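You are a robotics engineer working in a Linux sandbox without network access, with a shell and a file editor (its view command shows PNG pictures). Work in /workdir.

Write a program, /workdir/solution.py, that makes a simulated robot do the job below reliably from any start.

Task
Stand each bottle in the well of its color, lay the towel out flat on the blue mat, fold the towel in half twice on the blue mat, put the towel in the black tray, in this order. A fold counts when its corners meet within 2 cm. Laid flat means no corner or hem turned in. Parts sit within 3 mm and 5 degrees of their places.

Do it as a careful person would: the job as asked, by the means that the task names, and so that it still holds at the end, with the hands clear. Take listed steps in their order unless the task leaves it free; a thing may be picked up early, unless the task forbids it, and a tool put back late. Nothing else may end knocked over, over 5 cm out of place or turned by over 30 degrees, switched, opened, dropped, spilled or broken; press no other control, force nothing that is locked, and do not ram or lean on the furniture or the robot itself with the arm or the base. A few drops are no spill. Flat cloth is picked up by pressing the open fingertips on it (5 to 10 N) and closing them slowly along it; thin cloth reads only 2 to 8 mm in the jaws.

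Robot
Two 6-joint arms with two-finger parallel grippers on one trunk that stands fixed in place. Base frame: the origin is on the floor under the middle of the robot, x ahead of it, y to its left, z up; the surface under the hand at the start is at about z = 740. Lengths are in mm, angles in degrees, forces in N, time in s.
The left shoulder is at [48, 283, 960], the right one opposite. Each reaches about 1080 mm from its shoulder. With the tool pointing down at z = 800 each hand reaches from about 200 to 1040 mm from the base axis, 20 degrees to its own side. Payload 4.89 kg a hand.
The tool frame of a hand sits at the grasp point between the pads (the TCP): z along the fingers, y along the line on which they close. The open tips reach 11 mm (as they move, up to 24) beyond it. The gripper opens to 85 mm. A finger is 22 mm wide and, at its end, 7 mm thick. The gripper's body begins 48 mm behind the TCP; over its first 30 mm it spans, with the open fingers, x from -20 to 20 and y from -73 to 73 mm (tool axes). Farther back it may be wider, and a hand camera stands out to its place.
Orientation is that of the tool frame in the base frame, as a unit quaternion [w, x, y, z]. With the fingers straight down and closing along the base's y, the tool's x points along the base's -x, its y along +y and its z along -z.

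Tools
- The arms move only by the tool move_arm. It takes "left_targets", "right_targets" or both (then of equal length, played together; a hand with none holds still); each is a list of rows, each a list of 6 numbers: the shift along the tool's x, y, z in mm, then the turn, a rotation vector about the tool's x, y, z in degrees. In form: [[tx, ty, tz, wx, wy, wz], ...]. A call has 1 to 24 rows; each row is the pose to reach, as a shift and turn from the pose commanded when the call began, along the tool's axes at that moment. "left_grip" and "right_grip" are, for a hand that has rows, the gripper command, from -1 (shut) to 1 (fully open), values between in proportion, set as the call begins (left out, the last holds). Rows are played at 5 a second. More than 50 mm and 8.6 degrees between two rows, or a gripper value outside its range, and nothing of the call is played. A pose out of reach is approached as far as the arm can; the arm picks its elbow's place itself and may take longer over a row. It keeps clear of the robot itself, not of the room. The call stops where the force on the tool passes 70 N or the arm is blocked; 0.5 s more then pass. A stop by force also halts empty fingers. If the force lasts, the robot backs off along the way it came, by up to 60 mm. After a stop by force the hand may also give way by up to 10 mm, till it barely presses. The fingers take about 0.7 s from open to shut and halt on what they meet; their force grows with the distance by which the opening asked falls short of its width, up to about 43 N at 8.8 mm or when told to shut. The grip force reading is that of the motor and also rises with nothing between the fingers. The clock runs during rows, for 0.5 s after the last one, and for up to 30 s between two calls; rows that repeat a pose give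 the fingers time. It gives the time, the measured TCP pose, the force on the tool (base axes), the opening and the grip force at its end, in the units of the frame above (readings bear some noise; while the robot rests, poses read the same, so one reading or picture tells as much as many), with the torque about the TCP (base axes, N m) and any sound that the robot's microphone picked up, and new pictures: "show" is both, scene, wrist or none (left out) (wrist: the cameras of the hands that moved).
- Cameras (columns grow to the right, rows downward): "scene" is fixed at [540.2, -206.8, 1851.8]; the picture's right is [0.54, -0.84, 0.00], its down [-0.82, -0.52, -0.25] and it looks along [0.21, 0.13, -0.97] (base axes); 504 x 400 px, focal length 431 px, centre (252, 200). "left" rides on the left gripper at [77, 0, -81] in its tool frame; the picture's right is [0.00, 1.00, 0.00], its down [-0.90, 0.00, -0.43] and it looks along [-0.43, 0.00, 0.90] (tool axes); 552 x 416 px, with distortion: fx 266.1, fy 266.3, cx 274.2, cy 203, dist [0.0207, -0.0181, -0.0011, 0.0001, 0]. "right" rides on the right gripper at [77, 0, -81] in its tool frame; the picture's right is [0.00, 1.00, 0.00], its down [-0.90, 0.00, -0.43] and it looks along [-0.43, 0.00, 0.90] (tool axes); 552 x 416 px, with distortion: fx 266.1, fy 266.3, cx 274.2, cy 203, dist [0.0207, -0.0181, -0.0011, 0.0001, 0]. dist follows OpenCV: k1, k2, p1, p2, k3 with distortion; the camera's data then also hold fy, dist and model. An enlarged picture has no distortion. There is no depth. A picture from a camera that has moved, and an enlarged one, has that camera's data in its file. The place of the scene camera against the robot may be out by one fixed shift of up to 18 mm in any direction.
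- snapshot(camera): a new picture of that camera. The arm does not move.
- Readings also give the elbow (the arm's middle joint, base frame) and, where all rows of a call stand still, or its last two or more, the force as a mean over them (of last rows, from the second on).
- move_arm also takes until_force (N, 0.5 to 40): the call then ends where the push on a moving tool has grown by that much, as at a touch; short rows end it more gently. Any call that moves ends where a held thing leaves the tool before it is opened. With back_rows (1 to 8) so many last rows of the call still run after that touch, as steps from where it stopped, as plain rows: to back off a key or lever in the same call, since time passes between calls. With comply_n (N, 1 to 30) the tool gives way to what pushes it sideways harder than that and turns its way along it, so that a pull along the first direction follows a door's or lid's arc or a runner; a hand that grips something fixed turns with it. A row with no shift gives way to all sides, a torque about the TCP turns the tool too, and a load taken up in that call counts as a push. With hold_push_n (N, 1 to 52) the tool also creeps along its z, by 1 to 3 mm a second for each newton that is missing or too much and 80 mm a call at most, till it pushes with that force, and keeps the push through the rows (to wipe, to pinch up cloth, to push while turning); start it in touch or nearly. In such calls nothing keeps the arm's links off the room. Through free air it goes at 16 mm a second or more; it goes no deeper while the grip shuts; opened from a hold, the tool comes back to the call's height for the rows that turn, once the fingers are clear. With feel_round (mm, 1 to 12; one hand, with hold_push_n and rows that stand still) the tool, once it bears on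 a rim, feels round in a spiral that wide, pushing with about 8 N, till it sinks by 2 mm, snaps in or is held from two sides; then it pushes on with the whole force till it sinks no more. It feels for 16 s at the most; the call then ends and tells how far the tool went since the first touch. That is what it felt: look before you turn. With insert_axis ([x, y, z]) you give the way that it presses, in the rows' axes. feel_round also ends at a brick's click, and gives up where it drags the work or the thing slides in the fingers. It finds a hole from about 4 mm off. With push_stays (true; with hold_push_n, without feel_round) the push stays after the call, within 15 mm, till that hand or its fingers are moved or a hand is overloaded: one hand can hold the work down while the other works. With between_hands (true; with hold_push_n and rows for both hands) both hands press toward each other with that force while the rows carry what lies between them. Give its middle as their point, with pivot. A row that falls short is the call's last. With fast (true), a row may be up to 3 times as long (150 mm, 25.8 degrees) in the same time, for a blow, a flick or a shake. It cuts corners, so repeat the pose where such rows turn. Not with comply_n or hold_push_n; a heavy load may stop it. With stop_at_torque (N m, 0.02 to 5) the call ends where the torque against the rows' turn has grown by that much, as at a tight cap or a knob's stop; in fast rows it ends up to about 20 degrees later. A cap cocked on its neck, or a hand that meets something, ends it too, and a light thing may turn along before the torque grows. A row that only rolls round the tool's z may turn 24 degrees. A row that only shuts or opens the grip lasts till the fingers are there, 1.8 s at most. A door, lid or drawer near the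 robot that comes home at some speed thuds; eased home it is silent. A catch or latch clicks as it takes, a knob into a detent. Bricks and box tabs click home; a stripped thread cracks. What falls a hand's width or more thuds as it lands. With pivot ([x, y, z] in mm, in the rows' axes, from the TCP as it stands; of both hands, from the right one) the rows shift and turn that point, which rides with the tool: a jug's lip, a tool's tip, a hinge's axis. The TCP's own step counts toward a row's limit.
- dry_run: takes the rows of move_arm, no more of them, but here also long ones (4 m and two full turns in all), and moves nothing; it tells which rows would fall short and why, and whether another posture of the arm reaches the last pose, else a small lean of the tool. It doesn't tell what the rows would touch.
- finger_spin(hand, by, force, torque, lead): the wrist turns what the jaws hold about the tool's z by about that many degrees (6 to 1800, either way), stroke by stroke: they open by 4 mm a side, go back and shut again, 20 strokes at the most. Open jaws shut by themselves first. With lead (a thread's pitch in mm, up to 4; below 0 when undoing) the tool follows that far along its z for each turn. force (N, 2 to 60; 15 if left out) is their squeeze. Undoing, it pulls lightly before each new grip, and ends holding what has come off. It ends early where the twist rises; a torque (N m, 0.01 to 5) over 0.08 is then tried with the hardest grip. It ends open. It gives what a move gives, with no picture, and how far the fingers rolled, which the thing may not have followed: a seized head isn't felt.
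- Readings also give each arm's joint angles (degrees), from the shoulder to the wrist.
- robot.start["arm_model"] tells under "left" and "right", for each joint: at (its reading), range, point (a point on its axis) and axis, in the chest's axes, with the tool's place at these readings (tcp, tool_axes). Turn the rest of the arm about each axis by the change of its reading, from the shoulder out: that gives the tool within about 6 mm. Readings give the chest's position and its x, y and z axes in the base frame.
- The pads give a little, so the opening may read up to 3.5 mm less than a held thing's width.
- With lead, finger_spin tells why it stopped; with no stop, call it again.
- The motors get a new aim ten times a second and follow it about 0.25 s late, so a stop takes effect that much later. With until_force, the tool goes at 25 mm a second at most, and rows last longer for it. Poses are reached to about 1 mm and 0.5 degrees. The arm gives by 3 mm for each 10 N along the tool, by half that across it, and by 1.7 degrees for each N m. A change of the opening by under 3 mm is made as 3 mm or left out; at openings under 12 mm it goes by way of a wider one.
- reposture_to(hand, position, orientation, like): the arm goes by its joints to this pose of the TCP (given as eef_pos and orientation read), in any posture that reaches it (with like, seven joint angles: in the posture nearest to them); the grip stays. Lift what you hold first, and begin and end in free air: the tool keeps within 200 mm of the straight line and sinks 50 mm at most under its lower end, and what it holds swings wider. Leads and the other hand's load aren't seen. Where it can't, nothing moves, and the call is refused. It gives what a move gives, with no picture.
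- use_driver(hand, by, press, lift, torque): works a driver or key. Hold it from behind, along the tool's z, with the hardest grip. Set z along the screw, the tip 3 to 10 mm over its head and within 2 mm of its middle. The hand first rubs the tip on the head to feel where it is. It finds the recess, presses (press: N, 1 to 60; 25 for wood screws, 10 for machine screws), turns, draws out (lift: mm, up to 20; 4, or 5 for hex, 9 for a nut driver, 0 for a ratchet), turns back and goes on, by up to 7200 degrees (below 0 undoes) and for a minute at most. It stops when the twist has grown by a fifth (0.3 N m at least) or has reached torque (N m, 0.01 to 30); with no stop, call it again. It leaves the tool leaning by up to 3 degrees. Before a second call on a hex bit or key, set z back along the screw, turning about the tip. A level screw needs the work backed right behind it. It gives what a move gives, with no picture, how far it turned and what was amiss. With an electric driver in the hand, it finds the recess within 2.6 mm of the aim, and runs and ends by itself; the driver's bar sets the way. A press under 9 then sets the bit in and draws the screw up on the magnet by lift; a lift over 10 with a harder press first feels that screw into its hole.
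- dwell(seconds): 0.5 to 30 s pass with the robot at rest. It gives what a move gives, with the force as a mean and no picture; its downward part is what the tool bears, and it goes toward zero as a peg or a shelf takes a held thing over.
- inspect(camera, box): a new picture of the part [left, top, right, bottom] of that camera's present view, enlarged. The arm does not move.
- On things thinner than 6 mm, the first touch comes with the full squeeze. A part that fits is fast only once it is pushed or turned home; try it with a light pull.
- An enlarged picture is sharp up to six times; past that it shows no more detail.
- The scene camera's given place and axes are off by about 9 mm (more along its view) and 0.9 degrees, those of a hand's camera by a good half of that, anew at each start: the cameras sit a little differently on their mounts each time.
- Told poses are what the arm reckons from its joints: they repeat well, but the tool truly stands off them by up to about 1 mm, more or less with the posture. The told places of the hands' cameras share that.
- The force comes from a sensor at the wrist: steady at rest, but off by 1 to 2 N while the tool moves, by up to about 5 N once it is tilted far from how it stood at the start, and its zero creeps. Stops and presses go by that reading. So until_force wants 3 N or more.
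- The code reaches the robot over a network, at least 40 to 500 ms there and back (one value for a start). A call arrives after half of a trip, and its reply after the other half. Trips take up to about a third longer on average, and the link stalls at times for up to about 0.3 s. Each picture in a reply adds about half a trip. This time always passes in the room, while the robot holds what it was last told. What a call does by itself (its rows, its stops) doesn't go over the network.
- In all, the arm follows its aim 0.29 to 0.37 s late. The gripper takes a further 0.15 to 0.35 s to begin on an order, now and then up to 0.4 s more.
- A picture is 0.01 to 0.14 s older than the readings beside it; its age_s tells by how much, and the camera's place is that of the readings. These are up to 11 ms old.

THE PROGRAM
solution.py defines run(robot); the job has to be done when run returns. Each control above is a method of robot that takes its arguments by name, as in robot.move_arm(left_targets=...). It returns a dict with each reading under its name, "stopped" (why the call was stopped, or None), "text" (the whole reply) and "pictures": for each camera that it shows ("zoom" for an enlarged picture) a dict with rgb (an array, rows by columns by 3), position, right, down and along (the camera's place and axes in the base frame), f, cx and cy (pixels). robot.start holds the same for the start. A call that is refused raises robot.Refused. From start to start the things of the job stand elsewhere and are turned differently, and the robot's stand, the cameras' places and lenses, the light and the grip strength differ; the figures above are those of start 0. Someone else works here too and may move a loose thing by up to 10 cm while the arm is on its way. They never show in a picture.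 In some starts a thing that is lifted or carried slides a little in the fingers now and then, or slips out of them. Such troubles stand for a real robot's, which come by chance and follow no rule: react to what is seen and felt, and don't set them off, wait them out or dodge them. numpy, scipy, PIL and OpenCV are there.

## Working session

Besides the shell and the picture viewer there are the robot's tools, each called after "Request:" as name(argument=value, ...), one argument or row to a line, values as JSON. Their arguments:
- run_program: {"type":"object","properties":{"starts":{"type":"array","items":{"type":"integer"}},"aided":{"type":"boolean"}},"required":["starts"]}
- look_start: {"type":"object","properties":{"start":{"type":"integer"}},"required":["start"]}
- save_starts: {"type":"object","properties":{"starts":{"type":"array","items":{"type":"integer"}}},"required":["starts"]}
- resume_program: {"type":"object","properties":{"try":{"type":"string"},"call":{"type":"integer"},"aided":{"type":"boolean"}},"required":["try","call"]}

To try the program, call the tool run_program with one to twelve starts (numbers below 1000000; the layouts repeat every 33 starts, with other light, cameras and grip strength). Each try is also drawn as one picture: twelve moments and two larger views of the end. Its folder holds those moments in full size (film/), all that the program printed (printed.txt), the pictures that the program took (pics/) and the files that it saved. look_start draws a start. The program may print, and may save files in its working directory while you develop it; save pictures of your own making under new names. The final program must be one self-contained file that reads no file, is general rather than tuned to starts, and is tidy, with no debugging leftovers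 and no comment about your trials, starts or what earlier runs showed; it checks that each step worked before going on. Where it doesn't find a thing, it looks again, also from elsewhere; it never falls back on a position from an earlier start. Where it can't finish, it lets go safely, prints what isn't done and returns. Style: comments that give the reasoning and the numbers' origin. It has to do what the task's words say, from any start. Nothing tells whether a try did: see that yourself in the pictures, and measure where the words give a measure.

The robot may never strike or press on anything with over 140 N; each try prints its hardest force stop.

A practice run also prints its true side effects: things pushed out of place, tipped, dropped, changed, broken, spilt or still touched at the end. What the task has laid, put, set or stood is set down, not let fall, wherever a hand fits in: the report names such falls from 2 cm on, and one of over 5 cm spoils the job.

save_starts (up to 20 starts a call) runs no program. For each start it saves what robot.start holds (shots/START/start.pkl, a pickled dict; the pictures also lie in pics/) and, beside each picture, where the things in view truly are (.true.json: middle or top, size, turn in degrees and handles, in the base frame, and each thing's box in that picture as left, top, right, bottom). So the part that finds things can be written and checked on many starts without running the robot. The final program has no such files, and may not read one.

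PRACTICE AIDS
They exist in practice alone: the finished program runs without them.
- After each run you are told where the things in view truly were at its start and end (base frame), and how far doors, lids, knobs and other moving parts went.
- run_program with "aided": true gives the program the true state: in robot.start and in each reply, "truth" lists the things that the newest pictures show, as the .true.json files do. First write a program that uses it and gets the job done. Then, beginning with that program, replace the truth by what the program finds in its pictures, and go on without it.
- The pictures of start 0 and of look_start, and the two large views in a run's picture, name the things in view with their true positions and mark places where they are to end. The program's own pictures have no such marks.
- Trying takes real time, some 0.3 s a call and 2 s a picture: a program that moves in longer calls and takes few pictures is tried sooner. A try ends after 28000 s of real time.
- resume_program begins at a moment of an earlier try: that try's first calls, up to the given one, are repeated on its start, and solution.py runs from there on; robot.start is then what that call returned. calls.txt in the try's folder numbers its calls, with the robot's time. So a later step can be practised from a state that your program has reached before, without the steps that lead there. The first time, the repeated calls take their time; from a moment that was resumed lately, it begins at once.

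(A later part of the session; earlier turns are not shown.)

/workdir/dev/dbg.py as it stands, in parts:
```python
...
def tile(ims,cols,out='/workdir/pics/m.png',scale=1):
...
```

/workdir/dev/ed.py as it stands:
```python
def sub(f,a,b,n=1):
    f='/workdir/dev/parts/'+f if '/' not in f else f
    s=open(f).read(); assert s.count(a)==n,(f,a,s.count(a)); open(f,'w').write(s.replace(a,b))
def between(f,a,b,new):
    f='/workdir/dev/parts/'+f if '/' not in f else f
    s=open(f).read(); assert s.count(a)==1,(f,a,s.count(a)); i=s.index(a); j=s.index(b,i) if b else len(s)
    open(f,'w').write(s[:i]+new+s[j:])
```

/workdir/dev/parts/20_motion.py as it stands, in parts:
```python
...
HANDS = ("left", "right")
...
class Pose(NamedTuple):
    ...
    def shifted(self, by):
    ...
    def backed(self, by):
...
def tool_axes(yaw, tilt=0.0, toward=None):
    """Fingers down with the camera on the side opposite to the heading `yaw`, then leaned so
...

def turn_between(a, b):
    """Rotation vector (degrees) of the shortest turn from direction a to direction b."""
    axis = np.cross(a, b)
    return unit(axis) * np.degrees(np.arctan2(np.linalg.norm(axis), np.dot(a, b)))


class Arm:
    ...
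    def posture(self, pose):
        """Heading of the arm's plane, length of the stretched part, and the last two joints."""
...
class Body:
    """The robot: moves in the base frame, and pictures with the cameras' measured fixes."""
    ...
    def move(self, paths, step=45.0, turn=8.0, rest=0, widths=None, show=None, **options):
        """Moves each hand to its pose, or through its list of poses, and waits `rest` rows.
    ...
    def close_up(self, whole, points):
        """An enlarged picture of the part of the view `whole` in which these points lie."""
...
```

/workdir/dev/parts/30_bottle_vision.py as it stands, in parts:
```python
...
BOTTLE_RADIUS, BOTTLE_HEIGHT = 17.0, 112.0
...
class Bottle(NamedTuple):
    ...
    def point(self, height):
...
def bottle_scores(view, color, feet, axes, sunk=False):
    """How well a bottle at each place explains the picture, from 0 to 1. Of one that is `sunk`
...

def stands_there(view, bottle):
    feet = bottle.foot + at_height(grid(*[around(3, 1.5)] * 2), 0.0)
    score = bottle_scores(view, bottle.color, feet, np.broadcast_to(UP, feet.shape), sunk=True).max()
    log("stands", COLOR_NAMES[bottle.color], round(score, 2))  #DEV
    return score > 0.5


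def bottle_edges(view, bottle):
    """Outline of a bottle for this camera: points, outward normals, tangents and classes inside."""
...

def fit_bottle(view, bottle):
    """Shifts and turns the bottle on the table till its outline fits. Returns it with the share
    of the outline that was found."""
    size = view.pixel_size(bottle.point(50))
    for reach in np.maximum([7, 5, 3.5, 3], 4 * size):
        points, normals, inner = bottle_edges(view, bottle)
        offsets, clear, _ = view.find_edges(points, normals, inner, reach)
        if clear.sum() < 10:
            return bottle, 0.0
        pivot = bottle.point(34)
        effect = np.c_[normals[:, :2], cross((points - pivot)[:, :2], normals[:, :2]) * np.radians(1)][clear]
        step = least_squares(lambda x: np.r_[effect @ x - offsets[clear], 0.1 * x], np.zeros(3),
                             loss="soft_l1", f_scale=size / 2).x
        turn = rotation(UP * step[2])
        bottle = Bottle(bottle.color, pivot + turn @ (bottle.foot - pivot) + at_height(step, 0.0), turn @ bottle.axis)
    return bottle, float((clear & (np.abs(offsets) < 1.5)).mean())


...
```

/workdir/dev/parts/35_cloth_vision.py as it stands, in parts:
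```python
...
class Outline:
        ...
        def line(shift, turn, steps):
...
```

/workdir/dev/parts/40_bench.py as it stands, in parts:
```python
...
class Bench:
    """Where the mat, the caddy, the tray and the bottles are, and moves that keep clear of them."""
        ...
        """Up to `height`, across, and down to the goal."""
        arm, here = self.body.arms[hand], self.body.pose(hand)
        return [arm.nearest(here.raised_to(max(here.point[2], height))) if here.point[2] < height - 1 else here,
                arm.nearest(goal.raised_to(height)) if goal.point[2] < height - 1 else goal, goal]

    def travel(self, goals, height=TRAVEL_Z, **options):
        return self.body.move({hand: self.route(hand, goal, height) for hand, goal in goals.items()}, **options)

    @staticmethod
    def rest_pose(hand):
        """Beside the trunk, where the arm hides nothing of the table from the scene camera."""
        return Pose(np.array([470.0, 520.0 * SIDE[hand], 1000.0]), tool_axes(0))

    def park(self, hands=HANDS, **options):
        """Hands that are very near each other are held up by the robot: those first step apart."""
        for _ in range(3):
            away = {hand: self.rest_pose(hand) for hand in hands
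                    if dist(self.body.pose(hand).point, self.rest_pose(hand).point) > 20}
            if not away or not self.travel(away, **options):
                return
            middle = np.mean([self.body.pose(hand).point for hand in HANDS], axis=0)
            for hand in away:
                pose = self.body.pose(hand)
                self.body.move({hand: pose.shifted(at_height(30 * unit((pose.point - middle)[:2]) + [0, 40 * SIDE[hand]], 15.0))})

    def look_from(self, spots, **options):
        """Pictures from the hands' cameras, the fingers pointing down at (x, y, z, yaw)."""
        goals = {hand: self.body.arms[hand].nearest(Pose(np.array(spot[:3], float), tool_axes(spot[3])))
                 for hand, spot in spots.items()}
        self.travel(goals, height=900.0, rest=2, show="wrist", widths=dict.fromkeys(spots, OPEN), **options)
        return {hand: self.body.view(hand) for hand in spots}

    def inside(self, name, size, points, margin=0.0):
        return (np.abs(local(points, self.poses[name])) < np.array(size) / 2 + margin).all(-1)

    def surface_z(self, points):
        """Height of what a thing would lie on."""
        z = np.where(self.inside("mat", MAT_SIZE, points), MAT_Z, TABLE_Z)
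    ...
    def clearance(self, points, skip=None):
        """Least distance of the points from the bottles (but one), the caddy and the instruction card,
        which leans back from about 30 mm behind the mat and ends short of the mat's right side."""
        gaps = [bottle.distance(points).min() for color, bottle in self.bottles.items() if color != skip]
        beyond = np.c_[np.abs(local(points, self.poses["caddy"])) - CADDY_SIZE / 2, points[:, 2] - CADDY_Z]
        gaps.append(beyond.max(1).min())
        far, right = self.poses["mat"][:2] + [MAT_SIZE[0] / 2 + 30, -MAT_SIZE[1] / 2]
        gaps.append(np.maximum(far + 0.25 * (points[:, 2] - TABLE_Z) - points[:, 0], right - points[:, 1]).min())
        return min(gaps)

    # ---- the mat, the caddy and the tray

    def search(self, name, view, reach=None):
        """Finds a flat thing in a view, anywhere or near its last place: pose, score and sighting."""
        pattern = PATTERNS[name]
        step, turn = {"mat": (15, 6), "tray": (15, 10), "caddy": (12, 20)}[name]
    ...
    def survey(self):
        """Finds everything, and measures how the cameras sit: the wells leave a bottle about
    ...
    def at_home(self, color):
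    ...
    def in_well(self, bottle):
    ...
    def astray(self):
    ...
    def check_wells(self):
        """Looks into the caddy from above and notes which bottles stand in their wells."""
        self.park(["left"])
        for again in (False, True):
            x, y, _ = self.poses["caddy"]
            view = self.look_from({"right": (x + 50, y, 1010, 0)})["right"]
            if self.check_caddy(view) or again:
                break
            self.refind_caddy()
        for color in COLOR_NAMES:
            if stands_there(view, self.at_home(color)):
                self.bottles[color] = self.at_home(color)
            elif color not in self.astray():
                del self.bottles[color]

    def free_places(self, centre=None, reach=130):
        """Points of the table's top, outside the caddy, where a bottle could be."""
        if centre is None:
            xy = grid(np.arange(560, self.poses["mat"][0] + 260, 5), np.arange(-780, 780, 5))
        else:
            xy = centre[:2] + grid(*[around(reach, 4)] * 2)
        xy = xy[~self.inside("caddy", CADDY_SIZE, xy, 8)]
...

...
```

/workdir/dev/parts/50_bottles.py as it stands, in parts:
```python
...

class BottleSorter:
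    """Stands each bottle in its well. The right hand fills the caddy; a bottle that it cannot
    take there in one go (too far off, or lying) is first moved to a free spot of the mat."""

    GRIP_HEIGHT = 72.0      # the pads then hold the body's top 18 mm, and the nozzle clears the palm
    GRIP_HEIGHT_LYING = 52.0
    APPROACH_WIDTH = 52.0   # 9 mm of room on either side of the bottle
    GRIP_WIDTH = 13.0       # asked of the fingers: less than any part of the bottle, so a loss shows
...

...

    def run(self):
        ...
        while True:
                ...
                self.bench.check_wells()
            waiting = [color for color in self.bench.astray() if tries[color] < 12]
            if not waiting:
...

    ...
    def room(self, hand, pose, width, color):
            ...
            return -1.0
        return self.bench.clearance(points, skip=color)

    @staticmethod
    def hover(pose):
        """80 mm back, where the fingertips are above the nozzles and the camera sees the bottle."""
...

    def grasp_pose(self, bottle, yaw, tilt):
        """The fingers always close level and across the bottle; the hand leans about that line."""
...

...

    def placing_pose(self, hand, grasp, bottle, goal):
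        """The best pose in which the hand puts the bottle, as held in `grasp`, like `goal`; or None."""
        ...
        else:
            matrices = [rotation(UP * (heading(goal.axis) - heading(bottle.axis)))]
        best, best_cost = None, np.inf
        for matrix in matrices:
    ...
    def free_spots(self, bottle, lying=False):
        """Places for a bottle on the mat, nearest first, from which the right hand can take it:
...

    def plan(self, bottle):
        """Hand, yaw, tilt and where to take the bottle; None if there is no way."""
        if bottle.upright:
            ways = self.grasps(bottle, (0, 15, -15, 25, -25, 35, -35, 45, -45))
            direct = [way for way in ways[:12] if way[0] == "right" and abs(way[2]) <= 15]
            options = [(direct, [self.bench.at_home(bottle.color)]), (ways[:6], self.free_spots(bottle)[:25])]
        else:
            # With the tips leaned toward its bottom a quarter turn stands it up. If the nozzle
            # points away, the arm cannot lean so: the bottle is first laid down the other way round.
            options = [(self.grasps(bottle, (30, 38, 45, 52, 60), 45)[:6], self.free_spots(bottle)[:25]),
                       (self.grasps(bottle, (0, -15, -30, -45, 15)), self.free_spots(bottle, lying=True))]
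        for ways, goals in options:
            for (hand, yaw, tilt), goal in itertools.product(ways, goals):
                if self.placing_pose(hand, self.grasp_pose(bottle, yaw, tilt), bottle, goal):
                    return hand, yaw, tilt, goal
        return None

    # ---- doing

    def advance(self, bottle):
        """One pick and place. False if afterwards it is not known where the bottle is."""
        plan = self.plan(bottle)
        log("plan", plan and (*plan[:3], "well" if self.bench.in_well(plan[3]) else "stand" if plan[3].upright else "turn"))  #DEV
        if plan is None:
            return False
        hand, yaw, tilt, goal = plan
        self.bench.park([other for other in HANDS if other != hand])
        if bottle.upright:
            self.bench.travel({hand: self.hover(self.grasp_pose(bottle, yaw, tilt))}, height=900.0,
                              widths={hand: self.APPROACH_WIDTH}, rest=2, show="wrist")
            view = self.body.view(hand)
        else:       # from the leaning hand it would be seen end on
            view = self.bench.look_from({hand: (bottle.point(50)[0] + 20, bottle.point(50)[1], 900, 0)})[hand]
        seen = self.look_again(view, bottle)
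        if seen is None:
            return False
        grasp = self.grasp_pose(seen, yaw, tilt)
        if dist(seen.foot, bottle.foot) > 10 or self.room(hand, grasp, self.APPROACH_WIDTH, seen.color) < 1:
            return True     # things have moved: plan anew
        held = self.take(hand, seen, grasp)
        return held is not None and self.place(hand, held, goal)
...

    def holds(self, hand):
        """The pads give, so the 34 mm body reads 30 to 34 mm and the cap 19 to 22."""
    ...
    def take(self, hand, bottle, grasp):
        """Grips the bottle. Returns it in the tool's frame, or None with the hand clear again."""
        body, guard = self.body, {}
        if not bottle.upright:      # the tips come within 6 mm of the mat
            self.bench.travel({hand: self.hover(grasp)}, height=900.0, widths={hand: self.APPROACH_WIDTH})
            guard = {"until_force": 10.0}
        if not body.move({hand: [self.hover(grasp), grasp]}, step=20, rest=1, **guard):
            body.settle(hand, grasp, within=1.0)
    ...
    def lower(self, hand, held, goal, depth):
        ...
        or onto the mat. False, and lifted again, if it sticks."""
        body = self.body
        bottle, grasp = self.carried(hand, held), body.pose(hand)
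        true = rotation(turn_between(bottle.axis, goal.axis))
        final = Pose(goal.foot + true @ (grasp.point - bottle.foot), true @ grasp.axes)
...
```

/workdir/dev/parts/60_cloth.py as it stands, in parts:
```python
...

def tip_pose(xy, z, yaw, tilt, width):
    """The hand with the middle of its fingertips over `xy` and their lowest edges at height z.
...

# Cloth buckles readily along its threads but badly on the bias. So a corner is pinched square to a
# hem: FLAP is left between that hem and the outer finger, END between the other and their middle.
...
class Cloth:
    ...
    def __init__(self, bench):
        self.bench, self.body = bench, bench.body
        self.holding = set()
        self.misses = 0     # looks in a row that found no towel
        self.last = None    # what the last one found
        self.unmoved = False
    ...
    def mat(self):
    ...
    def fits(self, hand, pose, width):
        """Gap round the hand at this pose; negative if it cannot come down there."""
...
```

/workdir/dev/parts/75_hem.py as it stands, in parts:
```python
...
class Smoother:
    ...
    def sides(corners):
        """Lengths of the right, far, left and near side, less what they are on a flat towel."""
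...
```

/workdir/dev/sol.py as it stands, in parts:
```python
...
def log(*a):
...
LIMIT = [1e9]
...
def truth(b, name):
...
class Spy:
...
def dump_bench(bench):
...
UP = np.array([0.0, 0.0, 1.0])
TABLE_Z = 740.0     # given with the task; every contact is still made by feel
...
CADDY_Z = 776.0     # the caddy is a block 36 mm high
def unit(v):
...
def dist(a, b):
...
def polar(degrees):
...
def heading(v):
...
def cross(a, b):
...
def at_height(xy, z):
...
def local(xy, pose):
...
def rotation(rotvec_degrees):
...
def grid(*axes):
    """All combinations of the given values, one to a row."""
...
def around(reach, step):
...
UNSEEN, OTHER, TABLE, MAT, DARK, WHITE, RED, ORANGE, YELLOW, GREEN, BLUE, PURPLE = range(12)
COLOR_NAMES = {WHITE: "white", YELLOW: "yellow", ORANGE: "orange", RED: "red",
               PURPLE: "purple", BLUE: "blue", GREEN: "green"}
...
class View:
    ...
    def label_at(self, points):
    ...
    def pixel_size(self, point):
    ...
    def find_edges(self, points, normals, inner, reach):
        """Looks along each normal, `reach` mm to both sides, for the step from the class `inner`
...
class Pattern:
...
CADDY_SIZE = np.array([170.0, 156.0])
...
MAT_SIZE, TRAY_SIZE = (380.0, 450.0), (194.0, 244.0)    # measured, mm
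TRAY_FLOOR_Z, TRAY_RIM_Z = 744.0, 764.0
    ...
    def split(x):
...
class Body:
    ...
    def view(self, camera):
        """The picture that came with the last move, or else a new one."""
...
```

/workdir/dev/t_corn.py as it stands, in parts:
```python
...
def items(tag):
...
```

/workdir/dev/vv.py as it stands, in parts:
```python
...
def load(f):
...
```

```bash
cd /workdir/dev; cat > /tmp/e2.py <<'E'
import sys; sys.path.insert(0,'/workdir/dev')
from ed import *
between('30_bottle_vision.py','def fit_bottle(view, bottle):',None,'''def fit_bottle(views, bottle, loose=False):
    """Shifts the bottle on the table, or any way if it is `loose`, till its outline fits.
    Returns it with the share of the outline that was found."""
    size = max(view.pixel_size(bottle.point(50)) for view in views)
    free = np.array([1, 1, loose, loose, loose, loose])
    for reach in np.maximum([7, 5, 3.5, 3], 4 * size):
        edges = [bottle_edges(view, bottle) for view in views]
        found = [view.find_edges(*edge, reach) for view, edge in zip(views, edges)]
        (points, normals, _), (offsets, clear, _) = ([np.concatenate(c) for c in zip(*rows)] for rows in (edges, found))
        if clear.sum() < 10:
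            return bottle, 0.0
        pivot = bottle.point(34)
        effect = np.c_[normals, np.cross(points - pivot, normals) * np.radians(1)][clear] * free
        step = least_squares(lambda x: np.r_[effect @ x - offsets[clear], 0.1 * x], np.zeros(6),
                             loss="soft_l1", f_scale=size / 2).x * free
        turn = rotation(step[3:])
        bottle = Bottle(bottle.color, pivot + turn @ (bottle.foot - pivot) + step[:3], turn @ bottle.axis)
    return bottle, float((clear & (np.abs(offsets) < 1.5)).mean())


def best_bottle(views, color, feet, axes, loose=False):
    """The best of these candidates, fitted to its outline, and its score."""
    if not len(feet):
        return None, 0.0
    scores = agreed_scores(views, color, feet, axes)
    best = scores.argmax()
    bottle, outline = fit_bottle(views, Bottle(color, feet[best], axes[best]), loose)
    score = max(scores[best], agreed_scores(views, color, bottle.foot[None], bottle.axis[None])[0])
    return bottle, score * min(1.0, 0.6 + outline)


def find_standing(view, color, places):
    """The bottle of this color that stands on one of these points, and its score."""
    feet = places[np.isin(view.label_at(places + UP * 20), (color, WHITE))]
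    return best_bottle([view], color, feet, np.broadcast_to(UP, feet.shape))


def find_fallen(views, color, places):
    """The same for one that lies or leans any way over one of these points, as on the caddy.
    Its middle, its foot and its cap have to show in three views."""
    def shown(points, label):
        return np.sum([view.label_at(points) == label for view in views], axis=0) >= 3

    middles = np.concatenate([at_height(places, z) for z in np.arange(TABLE_Z + BOTTLE_RADIUS, CADDY_Z + 60, 6)])
    for offset in (np.zeros(3), *at_height(7 * polar([0, 90, 180, 270]), 0.0)):
        middles = middles[shown(middles + offset, color)]
    middles = middles[::len(middles) // 2000 + 1]
    rise = np.linspace(-1, 1, 400)      # a spiral of directions, 10 degrees apart all round
    directions = at_height(np.sqrt(1 - rise ** 2)[:, None] * polar(137.5 * np.arange(len(rise))), rise)
    axes = np.tile(directions, (len(middles), 1))
    feet = np.repeat(middles, len(directions), axis=0) - 34 * axes
    for height, label in ((87, WHITE), (14, color), (60, color)):
        points = feet + height * axes
        likely = shown(points, label) & (points[:, 2] > TABLE_Z + 8)
        feet, axes = feet[likely], axes[likely]
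    stride = len(feet) // 20000 + 1
    return best_bottle(views, color, feet[::stride], axes[::stride], loose=True)
''')
sub('30_bottle_vision.py','''def stands_there(view, bottle):''','''def agreed_scores(views, color, feet, axes):
    """In one slanted view a standing bottle looks much like a lying or leaning one.
    So each place is judged by the three views that show it best."""
    return np.sort([bottle_scores(view, color, feet, axes) for view in views], axis=0)[-3:].mean(0)


def stands_there(view, bottle):''')
E
python3 /tmp/e2.py; cat > fb.py <<'E'
from vv import *
import time,sys,re
def views(run,ns): return [load(f'../runs/{run}/v{n:03d}.pkl') for n in ns]
places=grid(np.arange(560,1100,5),np.arange(-780,780,5))
def go(run,ns,cols):
    V=views(run,ns)
    for c in cols:
        t=time.time(); print(run,COLOR_NAMES[c],find_fallen(V,c,places),round(time.time()-t,1))
if __name__=='__main__':
    np.set_printoptions(precision=2)
    go('090_start30',[39,41,42,43,44,45],[GREEN])
    go('090_start30',[39,43,45,46],[GREEN])
    for run in ('090_start21','082_start8','089_start17'):
        L=open(f'../runs/{run}/log.txt').read().split('\n')
        i=[k for k,l in enumerate(L) if l.startswith('bottle ') and k>30][0]
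        n=int([l for l in L[:i] if l.startswith('  view')][-1].split()[1])
        cols=[]
        for l in L[i:]:
            if not l.startswith('bottle '): break
            print('   ',l[:150]); cols.append({v:k for k,v in COLOR_NAMES.items()}[l.split()[1]])
        go(run,[n-6,n-4,n-3,n-2,n-1,n],cols)
E
python3 fb.py
```

```text
090_start30 green (Bottle(color=9, foot=array([ 658.44, -238.44,  752.89]), axis=array([ 0.03, -0.81,  0.59])), np.float64(0.9999999999999999)) 0.5
090_start30 green (Bottle(color=9, foot=array([ 658.61, -238.5 ,  752.53]), axis=array([ 0.03, -0.81,  0.58])), np.float64(0.9999999999999999)) 0.3
    bottle red Bottle(color=6, foot=array([827.6, -44.7, 759. ]), axis=array([ 0.4, -0.9,  0. ])) 0.9549999999999998
    bottle purple Bottle(color=11, foot=array([ 798.4, -150.2,  742. ]), axis=array([0., 0., 1.])) 0.965
    bottle blue Bottle(color=10, foot=array([ 890.7, -155.4,  742. ]), axis=array([0., 0., 1.])) 0.9533333333333331
    bottle green Bottle(color=9, foot=array([742.7, 111.2, 742. ]), axis=array([0., 0., 1.])) 0.94
090_start21 red (Bottle(color=6, foot=array([827.4 , -45.53, 759.22]), axis=array([ 0.36, -0.93,  0.01])), np.float64(0.931111111111111)) 0.4
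090_start21 purple (Bottle(color=11, foot=array([ 798.31, -150.67,  742.23]), axis=array([ 0., -0.,  1.])), np.float64(0.9833333333333333)) 0.4
090_start21 blue (Bottle(color=10, foot=array([ 890.04, -155.19,  741.68]), axis=array([ 0.01, -0.  ,  1.  ])), np.float64(0.9777777777777777)) 0.4
090_start21 green (Bottle(color=9, foot=array([742.3 , 110.62, 742.93]), axis=array([0.  , 0.01, 1.  ])), np.float64(0.911111111111111)) 0.3
    bottle yellow Bottle(color=8, foot=array([807.1,  -7.7, 759. ]), axis=array([-0.4,  0.9,  0. ])) 0.9999999999999999
    bottle orange Bottle(color=7, foot=array([740.8, -10.6, 742. ]), axis=array([0., 0., 1.])) 0.9133333333333333
    bottle red Bottle(color=6, foot=array([745.1, -78.8, 742. ]), axis=array([0., 0., 1.])) 0.8486666666666667
    bottle purple Bottle(color=11, foot=array([ 859.1, -101. ,  742. ]), axis=array([0., 0., 1.])) 0.964
    bottle blue Bottle(color=10, foot=array([937.9,  -5.6, 742. ]), axis=array([0., 0., 1.])) 0.9999999999999999
    bottle green Bottle(color=9, foot=array([705. , 158.9, 742. ]), axis=array([0., 0., 1.])) 0.9599999999999999
082_start8 yellow (Bottle(color=8, foot=array([806.99,  -7.6 , 758.47]), axis=array([-0.4 ,  0.92, -0.  ])), np.float64(0.9999999999999999)) 0.5
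082_start8 orange (Bottle(color=7, foot=array([739.9 , -11.12, 742.48]), axis=array([ 0., -0.,  1.])), np.float64(0.8888888888888888)) 0.4
082_start8 red (Bottle(color=6, foot=array([744.53, -78.45, 742.22]), axis=array([ 0., -0.,  1.])), np.float64(0.9999999999999999)) 0.4
082_start8 purple (Bottle(color=11, foot=array([ 858.58, -100.85,  741.27]), axis=array([ 0.01, -0.  ,  1.  ])), np.float64(0.9999999999999999)) 0.5
082_start8 blue (Bottle(color=10, foot=array([937.66,  -5.23, 742.51]), axis=array([ 0.01, -0.  ,  1.  ])), np.float64(0.9999999999999999)) 0.4
082_start8 green (Bottle(color=9, foot=array([1111.55,   71.47,  776.58]), axis=array([-0.52, -0.03,  0.86])), np.float64(0.15126780626780623)) 0.3
    bottle white Bottle(color=5, foot=array([ 915.7, -126.3,  742. ]), axis=array([0., 0., 1.])) 0.9774999999999999
    bottle yellow Bottle(color=8, foot=array([726.5, -97.7, 742. ]), axis=array([0., 0., 1.])) 0.98
    bottle orange Bottle(color=7, foot=array([ 737.9, -173.2,  742. ]), axis=array([0., 0., 1.])) 0.7005333333333332
    bottle red Bottle(color=6, foot=array([ 843.9, -161. ,  742. ]), axis=array([0., 0., 1.])) 0.9249999999999999
    bottle purple Bottle(color=11, foot=array([912.6,   8.5, 742. ]), axis=array([0., 0., 1.])) 0.98
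    bottle blue Bottle(color=10, foot=array([844.8, -30.7, 742. ]), axis=array([0., 0., 1.])) 0.9999999999999999
    bottle green Bottle(color=9, foot=array([707.9,  14.8, 742. ]), axis=array([0., 0., 1.])) 0.98
089_start17 white (Bottle(color=5, foot=array([ 914.68, -126.91,  743.63]), axis=array([0.01, 0.  , 1.  ])), np.float64(0.9833333333333333)) 1.4
089_start17 yellow (Bottle(color=8, foot=array([726.01, -99.11, 744.69]), axis=array([-0.  ,  0.01,  1.  ])), np.float64(0.9555555555555554)) 0.4
089_start17 orange (Bottle(color=7, foot=array([ 737.34, -173.31,  744.55]), axis=array([-0.  ,  0.01,  1.  ])), np.float64(0.8666666666666666)) 0.3
089_start17 red (Bottle(color=6, foot=array([ 843.21, -161.45,  743.32]), axis=array([-0.,  0.,  1.])), np.float64(0.9833333333333333)) 0.4
089_start17 purple (Bottle(color=11, foot=array([912.34,   8.38, 742.38]), axis=array([0., 0., 1.])), np.float64(0.9999999999999999)) 0.4
089_start17 blue (Bottle(color=10, foot=array([844.67, -31.08, 742.4 ]), axis=array([0., 0., 1.])), np.float64(0.9999999999999999)) 0.3
089_start17 green (Bottle(color=9, foot=array([708.17,  15.35, 743.05]), axis=array([-0., -0.,  1.])), np.float64(0.9555555555555554)) 0.3
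```

```bash
cd /workdir/dev; cat > /tmp/e3.py <<'E'
import sys; sys.path.insert(0,'/workdir/dev')
from ed import *
between('40_bench.py','    def free_places(self',None,'''    def places(self, centre=None, reach=130):
        """Points of the table's top where a bottle could be: all over it, or near a centre."""
        if centre is None:
            xy = grid(np.arange(560, self.poses["mat"][0] + 260, 5), np.arange(-780, 780, 5))
        else:
            xy = centre[:2] + grid(*[around(reach, 4)] * 2)
        return at_height(xy, self.surface_z(xy))

    def free_places(self, centre=None, reach=130):
        places = self.places(centre, reach)
        return places[~self.inside("caddy", CADDY_SIZE, places, 8)]

    def stands_free(self, bottle):
        """On the table or the mat, and not on or in anything else."""
        return bool(bottle.axis[2] > 0.99 and abs(bottle.foot[2] - self.surface_z(bottle.foot)) < 6
                    and not self.inside("caddy", CADDY_SIZE, bottle.foot, 8))

    def find_bottles(self, colors, views, centre=None):
        """Finds bottles all over the table or near a centre: standing, which one view is enough
        to show, or else any way at all if that explains the views clearly better."""
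        places = self.free_places(centre)
        for color in colors:
            best, best_score = None, 0.5
            for bottle, own_score in (find_standing(view, color, places) for view in views):
                if own_score > 0.5:
                    score = 0.9 * agreed_scores(views, color, bottle.foot[None], bottle.axis[None])[0] + 0.1 * own_score
                    if score > best_score:
                        best, best_score = bottle, score
            if best_score < 0.9:
                bottle, score = find_fallen(views, color, self.places(centre))
                log("fallen?", COLOR_NAMES[color], best_score, bottle, score)  #DEV
                if score > best_score + 0.05:
                    best = bottle
                    if self.stands_free(bottle):
                        best = Bottle(color, at_height(bottle.point(34), self.surface_z(bottle.foot)), UP)
            log("bottle", COLOR_NAMES[color], best, best_score, truth(self.body, COLOR_NAMES[color] + " sq"))  #DEV
            self.bottles.pop(color, None)
            if best is not None:
                self.bottles[color] = best

    def look_round(self, bottle):
        """Measures a fallen bottle from four sides. Returns it, or None if it is not there."""
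        (x, y, _), (mat_x, mat_y, _) = bottle.point(45), self.poses["mat"]
        hand = "left" if y > mat_y + 100 else "right"
        self.park([other for other in HANDS if other != hand])
        views = [self.look_from({hand: (min(x + ahead, mat_x + 170), y + aside, 960, 0)})[hand]
                 for ahead, aside in ((-60, 0), (50, 130), (80, 0), (50, -130))]
        self.find_bottles([bottle.color], views, bottle.point(45))
        return self.bottles.get(bottle.color)

    def recount_bottles(self):
        """Looks over the whole table for the bottles that are not in their wells."""
        views = [self.check_wells()]
        (mat_x, mat_y, _), (caddy_x, caddy_y, _) = self.poses["mat"], self.poses["caddy"]
        self.park(rest=2, show="scene")
        whole = self.body.view("scene")
        views.append(self.body.close_up(whole, at_height(grid([560, 1080], [caddy_y - 200, mat_y + 350]), TABLE_Z)))
        for left, right in (((mat_x - 110, mat_y + 240, 1060, 0), (mat_x - 20, mat_y - 200, 1060, 30)),
                            ((mat_x - 20, mat_y + 140, 1060, -30), (mat_x - 110, mat_y - 300, 1060, 0)),
                            ((mat_x - 130, mat_y + 40, 1060, 0), (caddy_x - 20, caddy_y - 130, 1060, 0))):
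            views += self.look_from({"left": left, "right": right}).values()
        self.find_bottles(self.astray(), views)
''')
sub('40_bench.py','''        """Looks into the caddy from above and notes which bottles stand in their wells."""''','''        """Looks into the caddy from above and notes which bottles stand in their wells. Returns the view."""''')
sub('40_bench.py','''                del self.bottles[color]
''','''                del self.bottles[color]
        return view
''')
sub('40_bench.py','''        return min(gaps)
''','''        return min(gaps)

    def rim_gap(self, points):
        """Least distance of the points from the tray's rim, which slopes over 14 mm."""
        beyond = (np.abs(local(points, self.poses["tray"])) - np.array(TRAY_SIZE) / 2).max(1)
        return np.maximum(np.abs(beyond + 4) - 7, points[:, 2] - TRAY_RIM_Z).min()
''')

f='50_bottles.py'
sub(f,'''take there in one go (too far off, or lying) is first moved to a free spot of the mat."""''','''take there in one go (too far off, or fallen over) is first moved to a free spot of the mat."""''')
sub(f,'''    GRIP_HEIGHT_LYING = 52.0
''','''    FALLEN_HEIGHTS = (52.0, 36.0, 20.0)     # the lower ones for when there is no room
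''')
sub(f,'''        self.bench, self.body = bench, bench.body

    def run(self):''','''        self.bench, self.body = bench, bench.body
        self.failed = []    # ways of gripping that have come to nothing since the last good one

    def run(self):''')
sub(f,'tries[color] < 12]','tries[color] < 16]')
sub(f,'''        return self.bench.clearance(points, skip=color)
''','''        return min(self.bench.clearance(points, skip=color), self.bench.rim_gap(points))
''')
between(f,'    def grasp_pose(self','    def placing_pose','''    @staticmethod
    def grasp_pose(bottle, way):
        """The fingers always close level and across the bottle; the hand leans about that line."""
        if bottle.upright:
            return Pose(bottle.point(way.height), tool_axes(way.yaw, way.tilt))
        axes = tool_axes(heading(bottle.axis) + way.yaw, way.tilt, heading(-bottle.axis))
        return Pose(bottle.point(way.height) - 14 * axes[:, 2], axes)

    def grasps(self, bottle, tilts, ideal=0):
        """The ways to take a bottle, best first."""
        yaws, heights = (range(0, 360, 10), [self.GRIP_HEIGHT]) if bottle.upright else ((0, 180), self.FALLEN_HEIGHTS)
        found = []
        for way in itertools.starmap(Grasp, itertools.product(HANDS, yaws, tilts, heights)):
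            pose = self.grasp_pose(bottle, way)
            room = self.room(way.hand, pose, self.APPROACH_WIDTH, bottle.color)
            if room > self.ROOM:
                roll = abs(self.body.arms[way.hand].posture(pose)[3])
                found.append((abs(way.tilt - ideal) + 20 * (way.hand == "left") + 3 * max(0, 14 - room) + 0.04 * roll
                              + 0.4 * (heights[0] - way.height) + 30 * self.failed.count(way), way))
        return [way for _, way in sorted(found)]

''')
sub(f,'''class BottleSorter:''','''class Grasp(NamedTuple):
    hand: str
    yaw: float
    tilt: float
    height: float       # over the bottle's bottom


class BottleSorter:''')
sub(f,'''            matrices = [rotation(UP * (heading(goal.axis) - heading(bottle.axis)))]
''','''            level = rotation(turn_between(bottle.axis, at_height(polar(heading(bottle.axis)), 0.0)))
            matrices = [rotation(UP * (heading(goal.axis) - heading(bottle.axis))) @ level]
''')
between(f,'    def plan(self, bottle):','    def holds(self','''    def plan(self, bottle):
        """How to take the bottle, and where to; None if there is no way."""
        if bottle.upright:
            ways = self.grasps(bottle, (0, 15, -15, 25, -25, 35, -35, 45, -45))
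            direct = [way for way in ways[:12] if way.hand == "right" and abs(way.tilt) <= 15]
            options = [(direct, [self.bench.at_home(bottle.color)]), (ways[:6], self.free_spots(bottle)[:25])]
        else:
            # With the tips leaned toward its bottom by half the turn that stands it up, the hand then
            # leans as much the other way. If the arm cannot lean so, as when the nozzle points away,
            # the bottle is first laid down the other way round.
            half = min(45, 5 * round(np.degrees(np.arccos(bottle.axis[2])) / 10))
            options = [(self.grasps(bottle, half + around(15, 7.5), half)[:6], self.free_spots(bottle)[:25]),
                       (self.grasps(bottle, around(60, 15))[:12], self.free_spots(bottle, lying=True))]
        for ways, goals in options:
            for way, goal in itertools.product(ways, goals):
                if self.placing_pose(way.hand, self.grasp_pose(bottle, way), bottle, goal):
                    return way, goal
        return None

    def leeway(self, bottle):
        """The gaps round a fallen bottle's axis at four stations; beyond 70 mm they make no difference."""
        points = bottle.point(np.array([0, 34, 68, 100])[:, None, None])
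        return np.array([min(70, self.bench.clearance(p, bottle.color), self.bench.rim_gap(p) + 20,
                             p[0, 0] - self.bench.near_edge) for p in points])

    def plan_drag(self, bottle):
        """Hand, pose on the bottle's back, and the shift that gains it the most room; or None. Sideways
        it rolls half as far as the fingers go, which keeps it under them for 26 mm."""
        along, now = at_height(polar(heading(bottle.axis)), 0.0), self.leeway(bottle)
        back = bottle.point(34) + UP * BOTTLE_RADIUS / max(bottle.axis @ along, 0.5)
        across, found = np.cross(UP, along), []
        for ahead, aside in grid(around(90, 45), around(26, 26)):
            moved = [bottle._replace(foot=bottle.foot + share * (ahead * along + aside / 2 * across)) for share in (0.3, 0.6, 1)]
            gaps = np.array([self.leeway(place) for place in moved])
            gain = (gaps[-1] - now).mean() + 0.1 * (dist(bottle.foot[:2], self.bench.poses["mat"][:2])
                                                    - dist(moved[-1].foot[:2], self.bench.poses["mat"][:2]))
            if gain > 2 and gaps.min() > min(now.min(), BOTTLE_RADIUS) - 4:
                shift = ahead * along + aside * across
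                for hand, yaw, tilt in itertools.product(HANDS, (90, -90), (0, 15, -15)):
                    pose = tip_pose(back - aside / 9 * across, back[2], heading(along) + yaw, tilt, 0.0)
                    if all(self.room(hand, pose.shifted(share * shift), 0.0, bottle.color) > 1 for share in (0, 0.5, 1)):
                        found.append((gain - abs(tilt) / 10 - (hand == "left"), hand, pose, shift))
        return max(found, key=lambda drag: drag[0])[1:] if found else None

    # ---- doing

    def advance(self, bottle):
        """One pick and place. False if afterwards it is not known where the bottle is."""
        standing = self.bench.stands_free(bottle)
        bottle = bottle if standing else self.bench.look_round(bottle)
        plan = bottle and self.plan(bottle)
        log("plan", plan and (*plan[0], "well" if self.bench.in_well(plan[1]) else "stand" if plan[1].upright else "turn"))  #DEV
        if not plan:
            return bool(bottle) and not bottle.upright and self.drag_free(bottle)
        way, goal = plan
        self.bench.park([other for other in HANDS if other != way.hand])
        self.bench.travel({way.hand: self.hover(self.grasp_pose(bottle, way))}, height=900.0,
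                          widths={way.hand: self.APPROACH_WIDTH}, rest=2, show="wrist" if standing else None)
        seen = self.look_again(self.body.view(way.hand), bottle) if standing else bottle
        if seen is None:
            return False
        grasp = self.grasp_pose(seen, way)
        if dist(seen.foot, bottle.foot) > 10 or self.room(way.hand, grasp, self.APPROACH_WIDTH, seen.color) < 1:
            return True     # things have moved: plan anew
        held = self.take(way.hand, seen, grasp)
        self.failed = [] if held else self.failed + [way]
        return held is not None and self.place(way.hand, held, goal)

    def drag_free(self, bottle):
        """Where the fingers find no room beside a fallen bottle, they press on its back and drag it out."""
        drag = self.plan_drag(bottle)
        log("drag", drag)  #DEV
        if drag is None:
            return False
        hand, pose, shift = drag
        self.bench.park([other for other in HANDS if other != hand])
        self.bench.travel({hand: pose.backed(25)}, height=900.0, widths={hand: 0.0}, rest=1)
        self.body.move({hand: pose.backed(-8)}, step=3, until_force=3.0)
        self.body.move({hand: self.body.pose(hand).shifted(shift)}, step=5, rest=3, hold_push_n=4.0, until_force=12.0)
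        self.body.move({hand: self.body.pose(hand).backed(40)}, step=10)
        return True

    def look_again(self, view, bottle):
        """Measures a standing bottle from near by, and notes where its neighbours are now."""
        bench = self.bench
        places = bench.free_places(bottle.foot, 200)
        for color, other in list(bench.bottles.items()):
            if color != bottle.color and bench.stands_free(other):
                found, score = find_standing(view, color, places)
                if score > 0.8:
                    bench.bottles[color] = found
        for reach, least in ((12, 0.45), (130, 0.7)):
            found, score = find_standing(view, bottle.color, bench.free_places(bottle.foot, reach))
            log("seen", found, score, truth(self.body, COLOR_NAMES[bottle.color] + " sq"))  #DEV
            if score > least:
                bench.bottles[bottle.color] = found
                return found
        return None

''')
sub(f,'''        body, guard = self.body, {}
        if not bottle.upright:      # the tips come within 6 mm of the mat
            self.bench.travel({hand: self.hover(grasp)}, height=900.0, widths={hand: self.APPROACH_WIDTH})
            guard = {"until_force": 10.0}
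''','''        body = self.body
        guard = {} if self.bench.stands_free(bottle) else {"until_force": 10.0}     # the tips may come within 6 mm of the mat
''')
# tip_pose is needed by the bottles too
s=open('parts/60_cloth.py').read()
i=s.index('def tip_pose('); j=s.index('# Cloth buckles')
blk=s[i:j]
open('parts/60_cloth.py','w').write(s[:i]+s[j:])
sub('20_motion.py','def turn_between(a, b):',blk+'def turn_between(a, b):')
E
python3 /tmp/e3.py && python3 names.py; cat > r_drop.py <<'E'
# dev: drops a bottle on purpose at a random place of its way, to practise the recovery
def run(robot):
    LIMIT[0] = 900
    robot = Spy(robot)
    body = Body(robot); bench = Bench(body)
    bench.survey()
    rng = np.random.default_rng(int(abs(bench.poses["caddy"][2]) * 1000) % 100000)
    sorter = BottleSorter(bench)
    real, count = sorter.place, [0]
    drops = {4, 8}
    def place(hand, held, goal):
        count[0] += 1
        if count[0] in drops and hand == "right":
            here = body.pose(hand); home = bench.poses["caddy"][:2]
            xy = home + unit(here.point[:2] - home) * rng.uniform(20, 150) + rng.normal(0, 15, 2)
            bench.bottles.pop(held.color, None)
            bench.travel({hand: Pose(at_height(xy, 970.), here.axes)})
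            body.move({hand: body.pose(hand).shifted(at_height(unit(home - here.point[:2]) * rng.uniform(1, 40), 0.))}, step=rng.uniform(5, 20), widths={hand: 60.})
            log("DROPPED", COLOR_NAMES[held.color], local(xy, np.r_[home, 0]))
            return False
        return real(hand, held, goal)
    sorter.place = place
    try:
        left = sorter.run()
        bench.park(rest=2, show="scene")
        print("left over", left, body.state["clock"], _time.time() - _T0)
    except DevStop: print("dev stop")
    dump_bench(bench)
E
./mk.sh r_drop.py
```

```text
undefined set()
attrs {'mean'}
unused ['__bool__', 'resume', '__getattr__', 'P', 'claim', 'true_corners']
```

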